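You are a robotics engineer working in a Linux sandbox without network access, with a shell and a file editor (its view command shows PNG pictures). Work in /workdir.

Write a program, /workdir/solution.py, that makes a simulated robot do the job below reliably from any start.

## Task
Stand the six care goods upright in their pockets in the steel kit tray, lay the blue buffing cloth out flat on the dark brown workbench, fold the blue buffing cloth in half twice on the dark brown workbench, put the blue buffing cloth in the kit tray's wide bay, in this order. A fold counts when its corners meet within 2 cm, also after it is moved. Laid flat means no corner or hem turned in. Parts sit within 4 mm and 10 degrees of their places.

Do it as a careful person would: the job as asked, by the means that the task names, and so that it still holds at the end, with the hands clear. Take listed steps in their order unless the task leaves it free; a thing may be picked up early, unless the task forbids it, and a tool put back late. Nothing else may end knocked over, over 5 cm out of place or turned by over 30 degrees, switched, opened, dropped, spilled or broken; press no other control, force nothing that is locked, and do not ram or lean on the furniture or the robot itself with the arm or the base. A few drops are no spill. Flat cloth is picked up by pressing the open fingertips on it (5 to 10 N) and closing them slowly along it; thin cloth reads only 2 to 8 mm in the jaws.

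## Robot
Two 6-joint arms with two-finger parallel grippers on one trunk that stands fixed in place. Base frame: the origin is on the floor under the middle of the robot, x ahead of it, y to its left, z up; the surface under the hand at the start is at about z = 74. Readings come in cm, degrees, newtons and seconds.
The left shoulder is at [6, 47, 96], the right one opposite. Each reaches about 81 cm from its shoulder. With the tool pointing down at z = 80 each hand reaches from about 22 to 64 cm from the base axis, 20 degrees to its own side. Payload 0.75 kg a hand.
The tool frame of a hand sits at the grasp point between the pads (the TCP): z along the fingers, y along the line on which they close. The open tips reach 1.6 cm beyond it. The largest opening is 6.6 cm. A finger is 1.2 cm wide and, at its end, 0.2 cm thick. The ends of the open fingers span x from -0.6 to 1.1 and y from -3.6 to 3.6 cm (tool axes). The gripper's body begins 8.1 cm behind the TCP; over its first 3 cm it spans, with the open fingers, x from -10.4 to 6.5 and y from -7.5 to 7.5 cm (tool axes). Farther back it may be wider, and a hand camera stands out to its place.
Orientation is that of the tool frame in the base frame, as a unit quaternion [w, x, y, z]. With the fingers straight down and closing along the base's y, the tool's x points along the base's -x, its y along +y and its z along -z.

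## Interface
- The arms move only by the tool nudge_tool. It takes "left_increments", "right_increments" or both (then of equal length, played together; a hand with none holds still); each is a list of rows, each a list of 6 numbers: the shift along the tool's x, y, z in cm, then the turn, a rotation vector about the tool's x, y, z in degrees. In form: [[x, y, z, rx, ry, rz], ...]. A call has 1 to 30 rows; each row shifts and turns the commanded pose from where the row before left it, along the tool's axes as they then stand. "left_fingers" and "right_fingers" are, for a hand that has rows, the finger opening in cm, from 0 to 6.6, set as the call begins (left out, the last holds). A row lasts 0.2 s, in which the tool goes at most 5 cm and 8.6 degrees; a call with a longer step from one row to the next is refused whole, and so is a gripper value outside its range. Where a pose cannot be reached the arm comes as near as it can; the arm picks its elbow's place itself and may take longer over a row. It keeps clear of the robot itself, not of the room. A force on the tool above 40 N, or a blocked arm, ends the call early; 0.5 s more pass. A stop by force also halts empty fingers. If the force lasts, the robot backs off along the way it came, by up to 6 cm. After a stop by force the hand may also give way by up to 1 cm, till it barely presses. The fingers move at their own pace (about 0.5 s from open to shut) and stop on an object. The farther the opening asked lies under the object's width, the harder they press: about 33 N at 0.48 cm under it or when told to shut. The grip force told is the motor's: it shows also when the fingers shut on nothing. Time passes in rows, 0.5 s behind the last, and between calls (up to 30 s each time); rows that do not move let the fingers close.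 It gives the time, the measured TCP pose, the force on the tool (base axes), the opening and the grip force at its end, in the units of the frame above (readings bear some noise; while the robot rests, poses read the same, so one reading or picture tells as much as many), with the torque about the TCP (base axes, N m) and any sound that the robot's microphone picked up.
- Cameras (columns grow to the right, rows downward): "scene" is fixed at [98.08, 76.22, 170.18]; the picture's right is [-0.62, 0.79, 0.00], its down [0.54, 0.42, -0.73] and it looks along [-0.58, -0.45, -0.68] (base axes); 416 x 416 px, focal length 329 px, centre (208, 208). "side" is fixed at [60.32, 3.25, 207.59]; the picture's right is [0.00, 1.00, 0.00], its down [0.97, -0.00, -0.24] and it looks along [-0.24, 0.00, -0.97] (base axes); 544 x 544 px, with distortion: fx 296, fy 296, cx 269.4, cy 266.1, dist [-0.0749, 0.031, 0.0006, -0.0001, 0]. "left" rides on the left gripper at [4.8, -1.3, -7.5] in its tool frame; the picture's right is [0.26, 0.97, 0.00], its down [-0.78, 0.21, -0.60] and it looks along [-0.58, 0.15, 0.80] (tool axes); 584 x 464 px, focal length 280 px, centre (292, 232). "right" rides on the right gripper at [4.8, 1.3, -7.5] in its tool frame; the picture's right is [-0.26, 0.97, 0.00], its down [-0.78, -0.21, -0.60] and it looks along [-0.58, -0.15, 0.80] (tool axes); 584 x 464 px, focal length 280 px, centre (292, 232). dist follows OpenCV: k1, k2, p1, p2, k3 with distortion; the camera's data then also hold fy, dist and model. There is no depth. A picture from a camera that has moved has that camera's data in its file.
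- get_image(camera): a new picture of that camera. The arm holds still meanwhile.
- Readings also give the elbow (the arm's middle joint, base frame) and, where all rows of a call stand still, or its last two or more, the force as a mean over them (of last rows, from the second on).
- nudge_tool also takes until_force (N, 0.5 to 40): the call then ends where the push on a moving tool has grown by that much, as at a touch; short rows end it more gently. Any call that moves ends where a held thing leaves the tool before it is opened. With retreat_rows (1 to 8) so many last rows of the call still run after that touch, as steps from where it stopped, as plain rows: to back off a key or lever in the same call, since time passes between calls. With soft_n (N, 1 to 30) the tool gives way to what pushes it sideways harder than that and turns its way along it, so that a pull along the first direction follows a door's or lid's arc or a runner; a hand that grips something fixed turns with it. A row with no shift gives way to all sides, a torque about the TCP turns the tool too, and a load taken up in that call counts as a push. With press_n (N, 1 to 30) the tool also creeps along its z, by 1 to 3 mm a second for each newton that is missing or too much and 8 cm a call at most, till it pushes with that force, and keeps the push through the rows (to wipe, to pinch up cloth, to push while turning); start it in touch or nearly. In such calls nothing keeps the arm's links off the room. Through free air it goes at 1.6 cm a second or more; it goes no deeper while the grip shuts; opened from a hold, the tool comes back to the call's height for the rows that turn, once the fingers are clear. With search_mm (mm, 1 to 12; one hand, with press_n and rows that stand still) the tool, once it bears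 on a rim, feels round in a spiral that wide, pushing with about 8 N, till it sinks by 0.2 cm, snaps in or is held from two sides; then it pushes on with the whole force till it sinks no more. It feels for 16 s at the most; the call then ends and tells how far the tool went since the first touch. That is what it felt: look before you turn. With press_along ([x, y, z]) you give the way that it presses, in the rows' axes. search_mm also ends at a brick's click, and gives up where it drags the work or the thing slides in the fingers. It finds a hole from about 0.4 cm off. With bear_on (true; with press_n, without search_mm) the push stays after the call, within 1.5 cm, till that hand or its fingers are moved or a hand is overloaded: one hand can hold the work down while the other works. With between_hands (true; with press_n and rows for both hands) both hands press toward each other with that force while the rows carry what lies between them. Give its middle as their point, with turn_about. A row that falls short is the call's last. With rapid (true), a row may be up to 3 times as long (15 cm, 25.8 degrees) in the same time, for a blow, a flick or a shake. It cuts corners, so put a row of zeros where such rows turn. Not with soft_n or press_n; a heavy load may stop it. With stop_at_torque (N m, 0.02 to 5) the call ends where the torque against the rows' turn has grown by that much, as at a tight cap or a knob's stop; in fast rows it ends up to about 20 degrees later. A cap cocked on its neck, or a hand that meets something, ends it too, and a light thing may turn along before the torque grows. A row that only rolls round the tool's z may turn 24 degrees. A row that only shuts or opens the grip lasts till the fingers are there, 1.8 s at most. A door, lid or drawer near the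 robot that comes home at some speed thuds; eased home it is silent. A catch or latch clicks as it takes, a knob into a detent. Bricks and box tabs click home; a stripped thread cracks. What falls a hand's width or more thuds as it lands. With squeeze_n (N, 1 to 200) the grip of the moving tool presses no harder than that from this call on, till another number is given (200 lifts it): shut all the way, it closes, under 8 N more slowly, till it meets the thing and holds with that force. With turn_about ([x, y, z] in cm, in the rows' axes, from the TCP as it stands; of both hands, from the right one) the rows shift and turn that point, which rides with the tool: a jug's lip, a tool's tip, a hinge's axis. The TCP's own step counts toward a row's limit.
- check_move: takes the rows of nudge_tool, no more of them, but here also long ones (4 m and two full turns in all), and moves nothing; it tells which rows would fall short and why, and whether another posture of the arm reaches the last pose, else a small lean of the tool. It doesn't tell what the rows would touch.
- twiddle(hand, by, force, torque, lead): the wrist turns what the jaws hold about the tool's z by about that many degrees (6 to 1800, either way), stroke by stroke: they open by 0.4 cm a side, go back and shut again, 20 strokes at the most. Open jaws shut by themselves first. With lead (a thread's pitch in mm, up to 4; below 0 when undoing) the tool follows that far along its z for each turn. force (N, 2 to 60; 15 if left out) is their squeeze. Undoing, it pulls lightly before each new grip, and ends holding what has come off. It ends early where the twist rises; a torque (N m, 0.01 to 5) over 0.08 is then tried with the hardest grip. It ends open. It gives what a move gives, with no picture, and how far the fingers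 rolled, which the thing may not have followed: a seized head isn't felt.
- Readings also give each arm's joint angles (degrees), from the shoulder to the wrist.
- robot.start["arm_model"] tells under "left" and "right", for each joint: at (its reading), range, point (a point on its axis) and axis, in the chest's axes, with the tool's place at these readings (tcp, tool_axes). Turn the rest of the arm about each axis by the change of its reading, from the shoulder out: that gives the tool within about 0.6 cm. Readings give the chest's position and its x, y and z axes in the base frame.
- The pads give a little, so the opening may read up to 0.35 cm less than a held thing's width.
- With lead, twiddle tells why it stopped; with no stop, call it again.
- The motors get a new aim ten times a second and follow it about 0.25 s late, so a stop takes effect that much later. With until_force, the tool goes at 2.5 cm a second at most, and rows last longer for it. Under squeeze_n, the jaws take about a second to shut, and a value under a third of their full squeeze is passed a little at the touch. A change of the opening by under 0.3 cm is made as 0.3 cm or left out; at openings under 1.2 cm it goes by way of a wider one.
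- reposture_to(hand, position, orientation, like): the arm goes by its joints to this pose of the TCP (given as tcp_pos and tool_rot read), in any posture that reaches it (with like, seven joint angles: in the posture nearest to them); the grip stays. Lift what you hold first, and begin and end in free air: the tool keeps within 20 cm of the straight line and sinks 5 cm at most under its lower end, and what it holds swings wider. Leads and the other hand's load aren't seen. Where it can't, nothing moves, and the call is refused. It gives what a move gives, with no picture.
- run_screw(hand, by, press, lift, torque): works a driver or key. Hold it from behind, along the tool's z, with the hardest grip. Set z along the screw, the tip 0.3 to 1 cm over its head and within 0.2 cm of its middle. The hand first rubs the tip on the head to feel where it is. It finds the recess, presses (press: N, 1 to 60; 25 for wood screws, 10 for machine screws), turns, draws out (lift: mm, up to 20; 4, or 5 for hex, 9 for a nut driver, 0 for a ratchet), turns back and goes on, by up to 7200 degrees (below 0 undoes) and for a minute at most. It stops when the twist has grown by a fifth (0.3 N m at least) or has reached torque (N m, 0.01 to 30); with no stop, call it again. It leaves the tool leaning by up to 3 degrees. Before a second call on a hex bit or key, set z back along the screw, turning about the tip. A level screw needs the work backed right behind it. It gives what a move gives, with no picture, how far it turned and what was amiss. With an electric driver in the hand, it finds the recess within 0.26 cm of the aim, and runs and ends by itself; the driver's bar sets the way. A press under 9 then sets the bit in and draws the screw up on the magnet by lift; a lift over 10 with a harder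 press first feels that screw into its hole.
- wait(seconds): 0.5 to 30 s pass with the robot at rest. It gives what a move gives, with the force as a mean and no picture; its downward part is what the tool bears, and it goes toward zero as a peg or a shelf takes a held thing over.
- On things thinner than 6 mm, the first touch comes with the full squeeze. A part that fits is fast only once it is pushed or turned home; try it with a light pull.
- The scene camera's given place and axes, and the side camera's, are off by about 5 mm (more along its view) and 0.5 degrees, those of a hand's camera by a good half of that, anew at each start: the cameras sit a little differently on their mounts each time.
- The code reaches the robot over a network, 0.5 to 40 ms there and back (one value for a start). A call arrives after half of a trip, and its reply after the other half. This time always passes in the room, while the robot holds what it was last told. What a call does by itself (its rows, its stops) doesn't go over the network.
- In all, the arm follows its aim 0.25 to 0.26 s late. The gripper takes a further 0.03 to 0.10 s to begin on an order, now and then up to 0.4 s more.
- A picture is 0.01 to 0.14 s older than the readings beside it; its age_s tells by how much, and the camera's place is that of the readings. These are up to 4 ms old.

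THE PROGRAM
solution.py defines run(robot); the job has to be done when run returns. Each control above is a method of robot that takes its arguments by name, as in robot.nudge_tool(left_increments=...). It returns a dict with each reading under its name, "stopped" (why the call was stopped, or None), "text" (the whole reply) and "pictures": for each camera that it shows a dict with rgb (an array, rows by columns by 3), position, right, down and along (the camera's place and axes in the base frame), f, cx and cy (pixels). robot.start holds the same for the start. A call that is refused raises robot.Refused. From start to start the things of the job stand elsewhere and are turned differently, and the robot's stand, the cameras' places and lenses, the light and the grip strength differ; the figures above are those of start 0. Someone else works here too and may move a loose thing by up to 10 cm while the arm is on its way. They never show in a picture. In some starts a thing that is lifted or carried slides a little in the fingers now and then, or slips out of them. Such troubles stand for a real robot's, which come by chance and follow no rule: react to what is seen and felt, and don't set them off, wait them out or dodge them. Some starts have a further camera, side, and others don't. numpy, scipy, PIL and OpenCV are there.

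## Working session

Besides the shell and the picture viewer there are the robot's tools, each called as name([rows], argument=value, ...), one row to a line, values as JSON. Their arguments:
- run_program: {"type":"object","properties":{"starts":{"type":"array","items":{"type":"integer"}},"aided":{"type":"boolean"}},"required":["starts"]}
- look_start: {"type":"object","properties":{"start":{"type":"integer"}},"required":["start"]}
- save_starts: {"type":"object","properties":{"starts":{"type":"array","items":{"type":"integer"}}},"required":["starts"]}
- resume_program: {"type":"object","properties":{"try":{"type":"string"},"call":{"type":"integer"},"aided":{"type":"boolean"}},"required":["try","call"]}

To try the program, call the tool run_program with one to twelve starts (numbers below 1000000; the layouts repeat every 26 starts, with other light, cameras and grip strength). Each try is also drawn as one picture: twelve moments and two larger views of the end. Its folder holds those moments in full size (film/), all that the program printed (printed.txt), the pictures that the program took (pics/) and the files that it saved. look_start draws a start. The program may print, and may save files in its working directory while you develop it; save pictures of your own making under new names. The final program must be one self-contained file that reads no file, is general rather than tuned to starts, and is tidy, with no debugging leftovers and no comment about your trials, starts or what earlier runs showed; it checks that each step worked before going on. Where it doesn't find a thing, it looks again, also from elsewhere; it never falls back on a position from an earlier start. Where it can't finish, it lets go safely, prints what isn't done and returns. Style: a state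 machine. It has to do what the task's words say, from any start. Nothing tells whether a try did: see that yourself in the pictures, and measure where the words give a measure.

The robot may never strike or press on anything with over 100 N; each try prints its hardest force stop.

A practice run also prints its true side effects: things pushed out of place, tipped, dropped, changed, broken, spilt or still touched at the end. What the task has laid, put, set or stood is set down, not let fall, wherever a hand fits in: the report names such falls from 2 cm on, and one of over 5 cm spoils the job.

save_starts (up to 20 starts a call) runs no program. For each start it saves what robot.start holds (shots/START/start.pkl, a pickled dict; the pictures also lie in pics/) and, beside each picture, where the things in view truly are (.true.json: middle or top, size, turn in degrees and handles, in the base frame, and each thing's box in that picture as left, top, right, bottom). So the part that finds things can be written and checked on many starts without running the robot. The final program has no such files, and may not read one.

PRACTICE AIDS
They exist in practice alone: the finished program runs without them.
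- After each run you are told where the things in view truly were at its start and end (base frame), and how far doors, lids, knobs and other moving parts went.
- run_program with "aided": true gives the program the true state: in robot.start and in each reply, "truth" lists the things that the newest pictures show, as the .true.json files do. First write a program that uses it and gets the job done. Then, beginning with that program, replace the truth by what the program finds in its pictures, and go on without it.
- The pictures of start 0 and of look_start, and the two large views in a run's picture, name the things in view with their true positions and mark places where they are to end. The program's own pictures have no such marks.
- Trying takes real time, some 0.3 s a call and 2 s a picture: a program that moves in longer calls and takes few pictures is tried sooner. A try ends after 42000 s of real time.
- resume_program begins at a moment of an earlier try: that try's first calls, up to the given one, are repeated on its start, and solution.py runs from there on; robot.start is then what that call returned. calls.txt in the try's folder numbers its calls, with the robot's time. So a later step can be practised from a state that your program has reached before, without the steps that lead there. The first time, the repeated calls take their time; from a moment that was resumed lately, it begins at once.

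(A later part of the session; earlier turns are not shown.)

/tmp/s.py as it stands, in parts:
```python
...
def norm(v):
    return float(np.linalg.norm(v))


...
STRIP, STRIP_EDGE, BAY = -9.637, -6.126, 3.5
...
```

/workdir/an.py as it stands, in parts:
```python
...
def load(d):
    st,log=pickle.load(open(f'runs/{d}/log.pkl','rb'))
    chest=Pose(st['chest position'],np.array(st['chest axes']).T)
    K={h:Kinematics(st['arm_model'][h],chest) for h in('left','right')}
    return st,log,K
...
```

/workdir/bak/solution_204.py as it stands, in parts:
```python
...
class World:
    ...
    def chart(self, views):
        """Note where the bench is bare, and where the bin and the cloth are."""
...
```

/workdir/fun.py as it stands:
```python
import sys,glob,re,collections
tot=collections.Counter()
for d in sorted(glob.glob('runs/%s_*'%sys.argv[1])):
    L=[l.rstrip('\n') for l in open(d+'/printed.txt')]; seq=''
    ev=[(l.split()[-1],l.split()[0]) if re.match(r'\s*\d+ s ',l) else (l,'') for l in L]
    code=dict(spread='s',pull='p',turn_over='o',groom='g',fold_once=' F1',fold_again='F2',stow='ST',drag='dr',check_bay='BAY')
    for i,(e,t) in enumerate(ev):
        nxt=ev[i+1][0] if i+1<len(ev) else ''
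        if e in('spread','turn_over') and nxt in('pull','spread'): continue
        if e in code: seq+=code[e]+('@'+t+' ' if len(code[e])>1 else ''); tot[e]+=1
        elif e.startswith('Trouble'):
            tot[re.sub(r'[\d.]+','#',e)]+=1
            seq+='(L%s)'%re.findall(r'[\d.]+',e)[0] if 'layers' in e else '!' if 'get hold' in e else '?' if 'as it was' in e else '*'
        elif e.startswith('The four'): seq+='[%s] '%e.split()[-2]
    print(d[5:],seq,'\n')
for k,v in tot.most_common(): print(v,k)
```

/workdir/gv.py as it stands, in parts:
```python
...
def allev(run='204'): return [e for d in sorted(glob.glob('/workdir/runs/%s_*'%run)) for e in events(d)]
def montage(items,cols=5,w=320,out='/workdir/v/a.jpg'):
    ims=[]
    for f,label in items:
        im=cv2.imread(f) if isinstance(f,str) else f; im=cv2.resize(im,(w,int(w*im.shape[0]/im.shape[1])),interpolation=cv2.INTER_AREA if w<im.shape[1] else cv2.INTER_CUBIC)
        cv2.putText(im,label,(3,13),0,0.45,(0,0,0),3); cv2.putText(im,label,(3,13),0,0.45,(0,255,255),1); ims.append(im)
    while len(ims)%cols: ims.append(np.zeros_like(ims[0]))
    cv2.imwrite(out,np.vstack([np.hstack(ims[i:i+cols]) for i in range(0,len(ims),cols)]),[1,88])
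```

View /workdir/v/a.jpg

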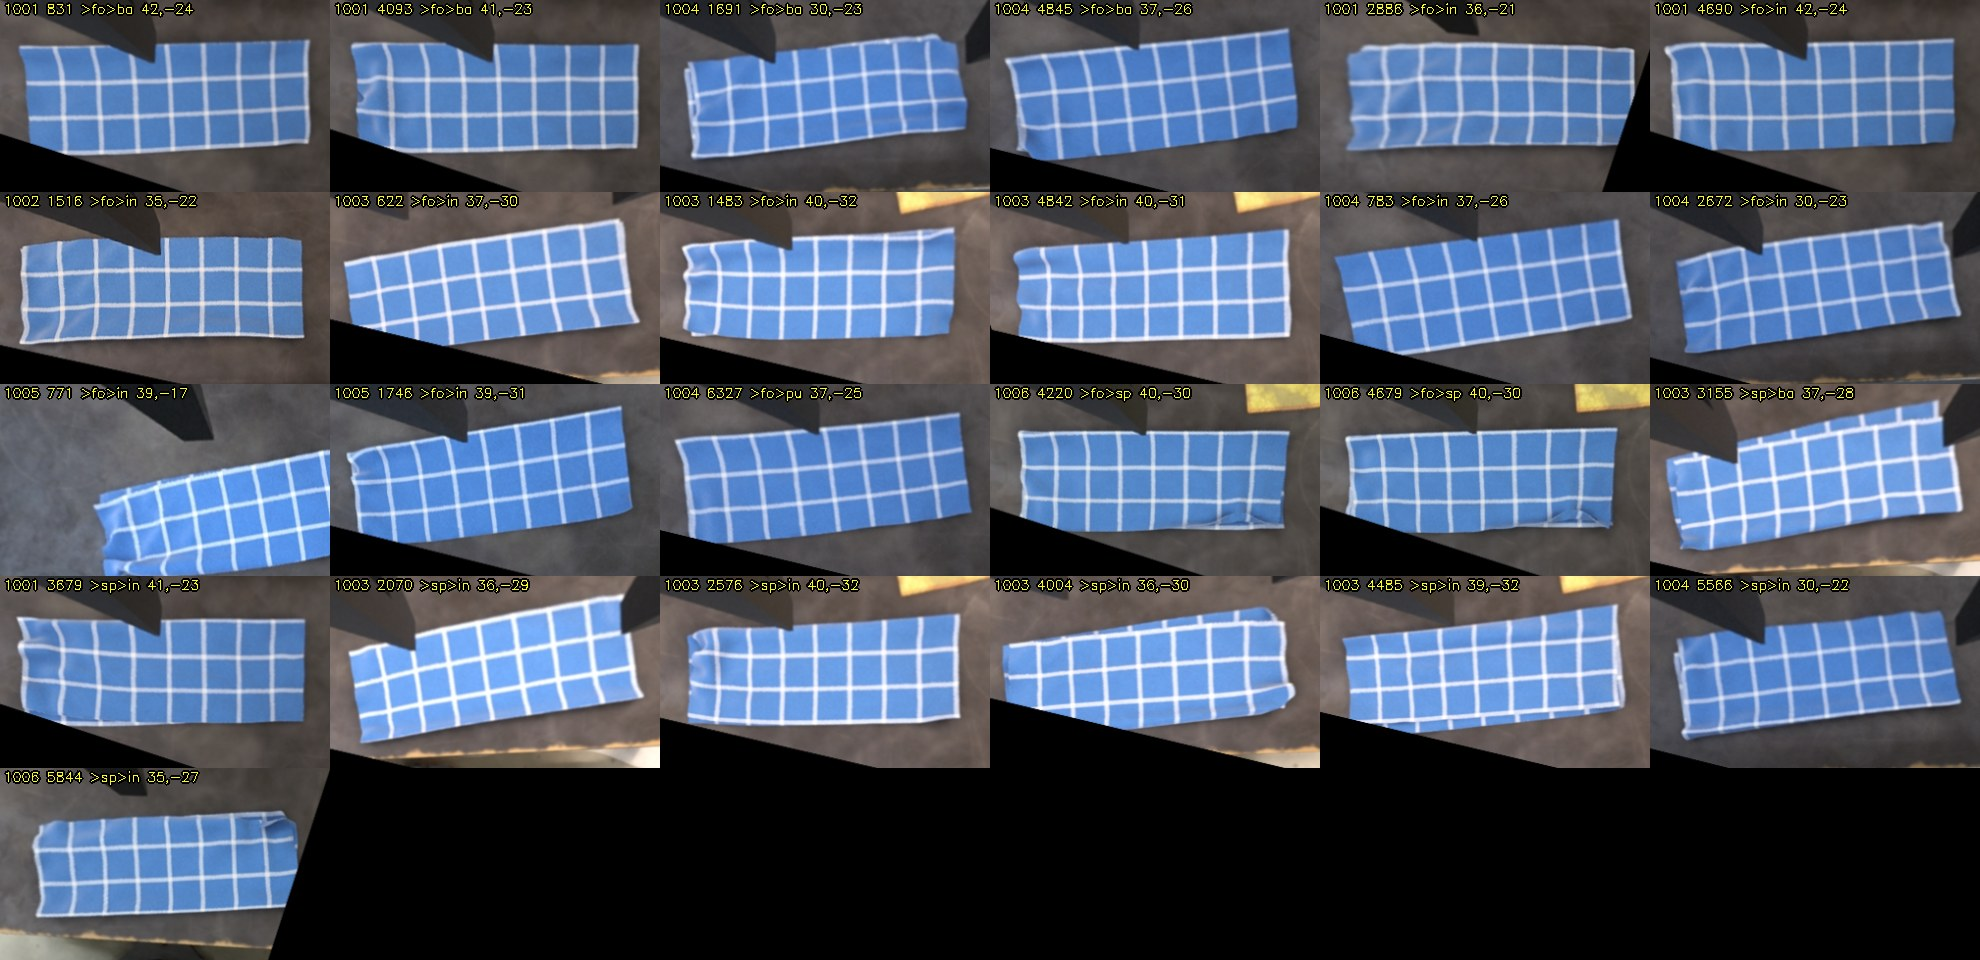

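```bash
cd /workdir; python3 - <<'E'
import glob,re,numpy as np
for f in sorted(glob.glob('runs/*/out.txt')):
    if int(f[5:8])<178: continue
    out=[];last=None;pre=''
    for l in open(f):
        m=re.search(r'LAYERS (\w+) +est \[(.*?)\] \S+ (FLAP)? *\| true .*? end \[(.*?)\] side \[(.*?)\] z \[(.*?)\] max (\S+)',l)
        j=lambda s:','.join(s.split())
        if m and m[1]!='before': last='e(%s)%s T%s end(%s) side(%s) z%s'%(j(m[2]),m[3] or '',m[7],j(m[4]),j(m[5]),max(map(float,m[6].split())))
        if 'FOLD2 covered' in l: out.append('F2 cov(%s) %s'%(','.join('%.1f'%float(x) for x in re.search(r'covered \[(.*?)\]',l)[1].split()),last)); last=None
        if 'NEAT' in l: out.append('   BAY %s'%last); last=None
        m=re.search(r'\] +(?:TRUE )?shut (0\.\d+)',l)
        if m: out.append('s'+m[1][1:])
    if any(len(o)>8 and 'None' not in o for o in out): print(f[5:-8].replace('start',''),' '.join(out).replace('0.','.'))
E
```

```text
191_113 s.27 F2 cov(.0,.0) e(2.1,.8) T1.8 end(-.2,-.2,-.,1.5) side(1.,.9,.4,1.1) z.7
192_113 s.23 F2 cov(.2,.0) e(1.9,1.8) T2.4 end(-.1,.1,-.2,1.5) side(1.,.7,.4,2.) z.8 s.46    BAY e(4.9,3.3) T2.3 end(2.6,2.1,2.1,3.9) side(2.7,2.8,1.4,2.8) z1.9
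194_113 s.26 F2 cov(.0,.4) e(2.6,.7) T2.8 end(.,.3,.2,2.7) side(.4,.2,.5,1.) z.8
201_113 s.24 F2 cov(.0,.0) e(1.5,.9) T1.6 end(.8,.9,.,1.4) side(.9,.6,.3,1.2) z.9 s.38    BAY e(1.3,.7) T1.3 end(1.,1.,.1,1.2) side(.1,-.,-.1,.5) z1.2
202_71 s.19 F2 cov(1.1,.0) e(.1,1.4) T16.8 end(.,16.6,1.1,1.9) side(1.7,-1.,.9,.8) z1.1 s.25 F2 cov(.0,.0) e(1.6,.7) T2.4 end(.1,1.,.2,1.6) side(1.2,1.1,1.7,2.1) z1.8 s.42    BAY e(1.7,1.6) T2.2 end(.8,1.3,.3,1.6) side(.2,.1,1.,1.5) z2.2
202_73 s.23 F2 cov(.0,1.1) e(1.,.7) T1.2 end(-.1,1.1,.5,.5) side(1.2,1.1,.5,1.3) z.8 s.34    BAY e(1.,.1) T2.7 end(-.5,.8,18.1,-.4) side(.9,.3,1.,1.7) z.7
202_75 s.28 F2 cov(.0,.7) e(1.1,.5) T1.3 end(-.,1.1,.7,.8) side(1.1,.9,.8,.2) z1.2 s.44    BAY e(1.,-.) T1.5 end(-.1,1.,.7,.1) side(.6,.3,.6,.7) z1.7
203_113 s.24 F2 cov(.1,1.0) e(.7,.2) T1.2 end(.8,.9,.,.6) side(.8,.6,.2,.5) z.8 s.38    BAY e(.9,.3) T1.0 end(.9,.9,.1,.7) side(.4,.2,-.1,.1) z1.2
```

```bash
cd /workdir; cat > gc.py <<'E'
from gv import *
def ortho(f,mid,half,px,z=74.2):
    c=json.load(open(f[:-3]+'json')); im=cv2.imread(f); s=np.arange(-half,half,1/px)[::-1]
    xs,ys=np.meshgrid(mid[0]+s,mid[1]+s,indexing='ij'); d=np.stack([xs,ys,0*xs+z],-1)-c['position']; Z=d@c['along']
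    u=(c['cx']+c['f']*(d@c['right'])/Z).astype(np.float32); v=(c['cy']+c['f']*(d@c['down'])/Z).astype(np.float32); u[Z<1]=-9
    return cv2.remap(im,u,v,cv2.INTER_CUBIC),xs,ys,c
def corner_of(f):
    """the cloth corner nearest to the camera that borders on bench"""
    c=json.load(open(f[:-3]+'json')); t,xs,ys,c=ortho(f,c['position'],32,4); t=t.astype(int)
    b=cv2.morphologyEx((t[...,0]-t[...,2]>28).astype(np.uint8),cv2.MORPH_CLOSE,np.ones((7,7)))
    bench=((t[...,2]>=t[...,0]-4)&(t.sum(2)>105)&(b==0)).astype(np.float32)
    k=cv2.getStructuringElement(2,(33,33)).astype(np.float32); k/=k.sum()
    s=cv2.filter2D(bench,-1,k)*cv2.morphologyEx(b,cv2.MORPH_OPEN,np.ones((5,5)))-0.006*np.hypot(xs-c['position'][0],ys-c['position'][1]); i=np.unravel_index(s.argmax(),s.shape)
    return xs[i],ys[i]
if __name__=='__main__':
    it=[]
    for e in allev():
        if e['state']=='groom' and e['next'][0]!='fold_once' and e['pics'] and not e['msg']:
            f=e['pics'][-1]; pos=lambda f:np.array(json.load(open(f[:-3]+'json'))['position'])
            patted=len(e['pics'])>1 and np.linalg.norm(pos(f)-pos(e['pics'][-2]))<1.5
            im=ortho(f,corner_of(f),6,16)[0]; it.append(((255*(im/255.)**0.8).astype(np.uint8),'%s %d %s%s'%(e['run'][-1],e['t'],f.split('_')[-1][0],' pat'*int(patted))))
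    print(len(it)); montage(it,10,192)
E
mv gc.py gcv.py; python3 gcv.py
```

```text
50
```

View /workdir/v/a.jpg

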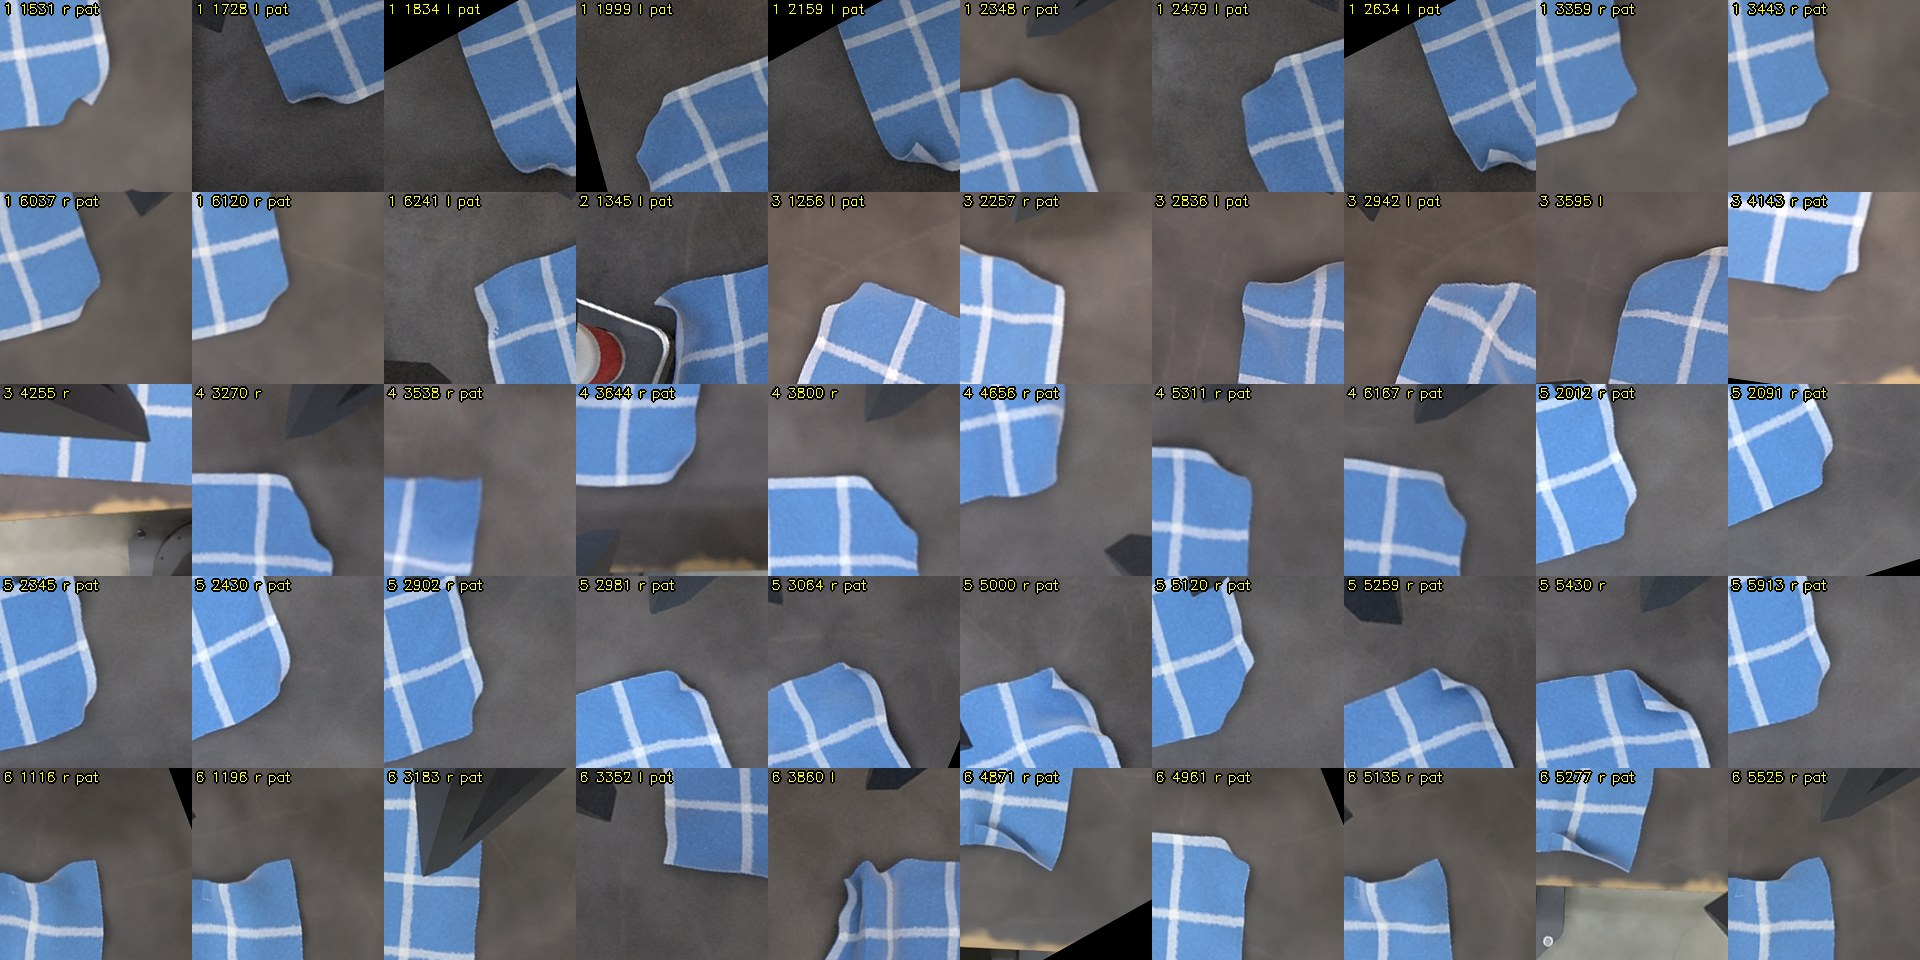

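```bash
cd /workdir
for f in pat u1 v1 w1 x1; do echo "== $f $(stat -c %y exp/$f.py | cut -c6-16)"; grep -v '^\s*$' exp/$f.py | cut -c1-200 | head -9; done
```

```text
== pat 01-03 13:48
def true_z(job,arm,view,corner,tag):
    job.hands.look_from(arm,view.q); LOG[-1].update(tag=tag,at=corner)
    t=true('blue')
    if not t: return 0
    c=np.array(t[0]['own_corners'])+GAUGE[0]; d=np.linalg.norm((c-corner)[:,:2],axis=1)
    if (d<6).sum()>2:
        P('LAB',tag,'z',(c[:,2]-BENCH).round(1),'max %.1f'%spatial.distance.pdist(c).max()); LOG[-1]['note']='%.1f'%np.ptp(c[:,2]); return np.ptp(c[:,2])-0.6
    i=d.argmin(); P('LAB',tag,'corner',i,'z %.1f'%(c[i,2]-BENCH),(c[i]-corner)[:2].round(1)); LOG[-1]['note']='%.1f'%(c[i,2]-BENCH)
    return c[i,2]-BENCH if d[i]<5 else 0
== u1 01-02 06:12
def HANG(tag):
    r=SPY[0].get_image(camera='scene'); t=true('blue')
    if not t: return P('HANG',tag,'not seen')
    c=np.array(t[0]['own_corners']); d=lambda i,j:round(norm(c[i]-c[j]),1)
    P('HANG',tag,(c-BENCH*UP).round(1).tolist(),'01 %s 12 %s 23 %s 30 %s'%(d(0,1),d(1,2),d(2,3),d(3,0)))
def shake(body,arms,vector,times):
    rows={}
    for arm in arms:
        v=arm.command.R.T@vector; rows[arm]=[[*map(float,s*v),0.,0.,0.] for s in [0.5]+[-1,1]*times+[-0.5]]
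== v1 01-03 08:11
def cs():
    for cam in JOBS[0].body.fixed_cameras:
        SPY[0].get_image(camera=cam)
        if true('blue'): break
    return np.array(true('blue')[0]['own_corners'])
def tell(tag):
    c=cs(); P('K',tag,'d02 %.1f d13 %.1f'%(48.6-norm(c[0]-c[2]),48.6-norm(c[1]-c[3])),(c-BENCH*UP).round(1).tolist(),'top',true('blue')[0]['top_z']); return c
def ideal(sheet,far,left):
    frame,size=sheet.rectangle(); p=size/2-frame.local(sheet.outline)[:,:2]*(far,left)
== w1 01-02 07:28
def watch(s,point):
    a=s.left
    for d,yaw,lean in itertools.product((30,33,36,40),(0,-20,20),(75,65,55)):
        R=pointing_down(heading(point-a.shoulder)+yaw+180,-lean+60); tool=Pose(point-R@a.mount.apply(d*unit((0,-0.15,1))),R); q=a.joints_for(tool,np.zeros(6))
        R=pointing_down(heading(point-a.shoulder)+yaw,lean-50); tool=Pose(point-R@a.mount.apply(d*unit((0,-0.15,1))),R); q=a.joints_for(tool,np.zeros(6))
        if q is not None and tool.apply(GRIPPER)[:,2].min()>86 and norm(flat(tool.p-point))>21: s.body.travel(a,q,fingers=OPEN); return P('watch',tool.p)
def SEE(s,tag,grip):
    s.body.look(s.left); LOG[-1]['tag']=tag
    t=true('blue')
== x1 01-03 10:48
RNG=np.random.default_rng(); REC=[]
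def corners_now():
    for cam in JOBS[0].body.fixed_cameras:
        SPY[0].get_image(camera=cam)
        if true('blue'): return np.array(true('blue')[0]['own_corners']),true('blue')[0]['top_z']
    return np.full((4,3),np.nan),0
def lab_decide(s):
    was=s.done; r=_decide(s); P('VERDICT',r.__name__)
    if was==2 and REC: REC[-1].update(verdict=r.__name__,n2=SPY[0].n); pickle.dump(REC,open('rec.pkl','wb'))
```

```bash
cd /workdir
python3 - <<'E'
from gcv import *
it=[]
for e in allev():
    if e['state']=='groom' and (e['run'][-1],int(e['t'])) in (('1',2159),('1',2634),('5',2981),('5',5000),('5',5259),('5',5430),('5',5120),('6',1116),('6',4871),('6',5277)):
        f=e['pics'][-1]; im=ortho(f,corner_of(f),5.5,28)[0]; it.append(((255*(im/255.)**0.8).astype(np.uint8),'%s %d'%(e['run'][-1],e['t'])))
montage(it,5,308)
E
```

```text
(no output)
```

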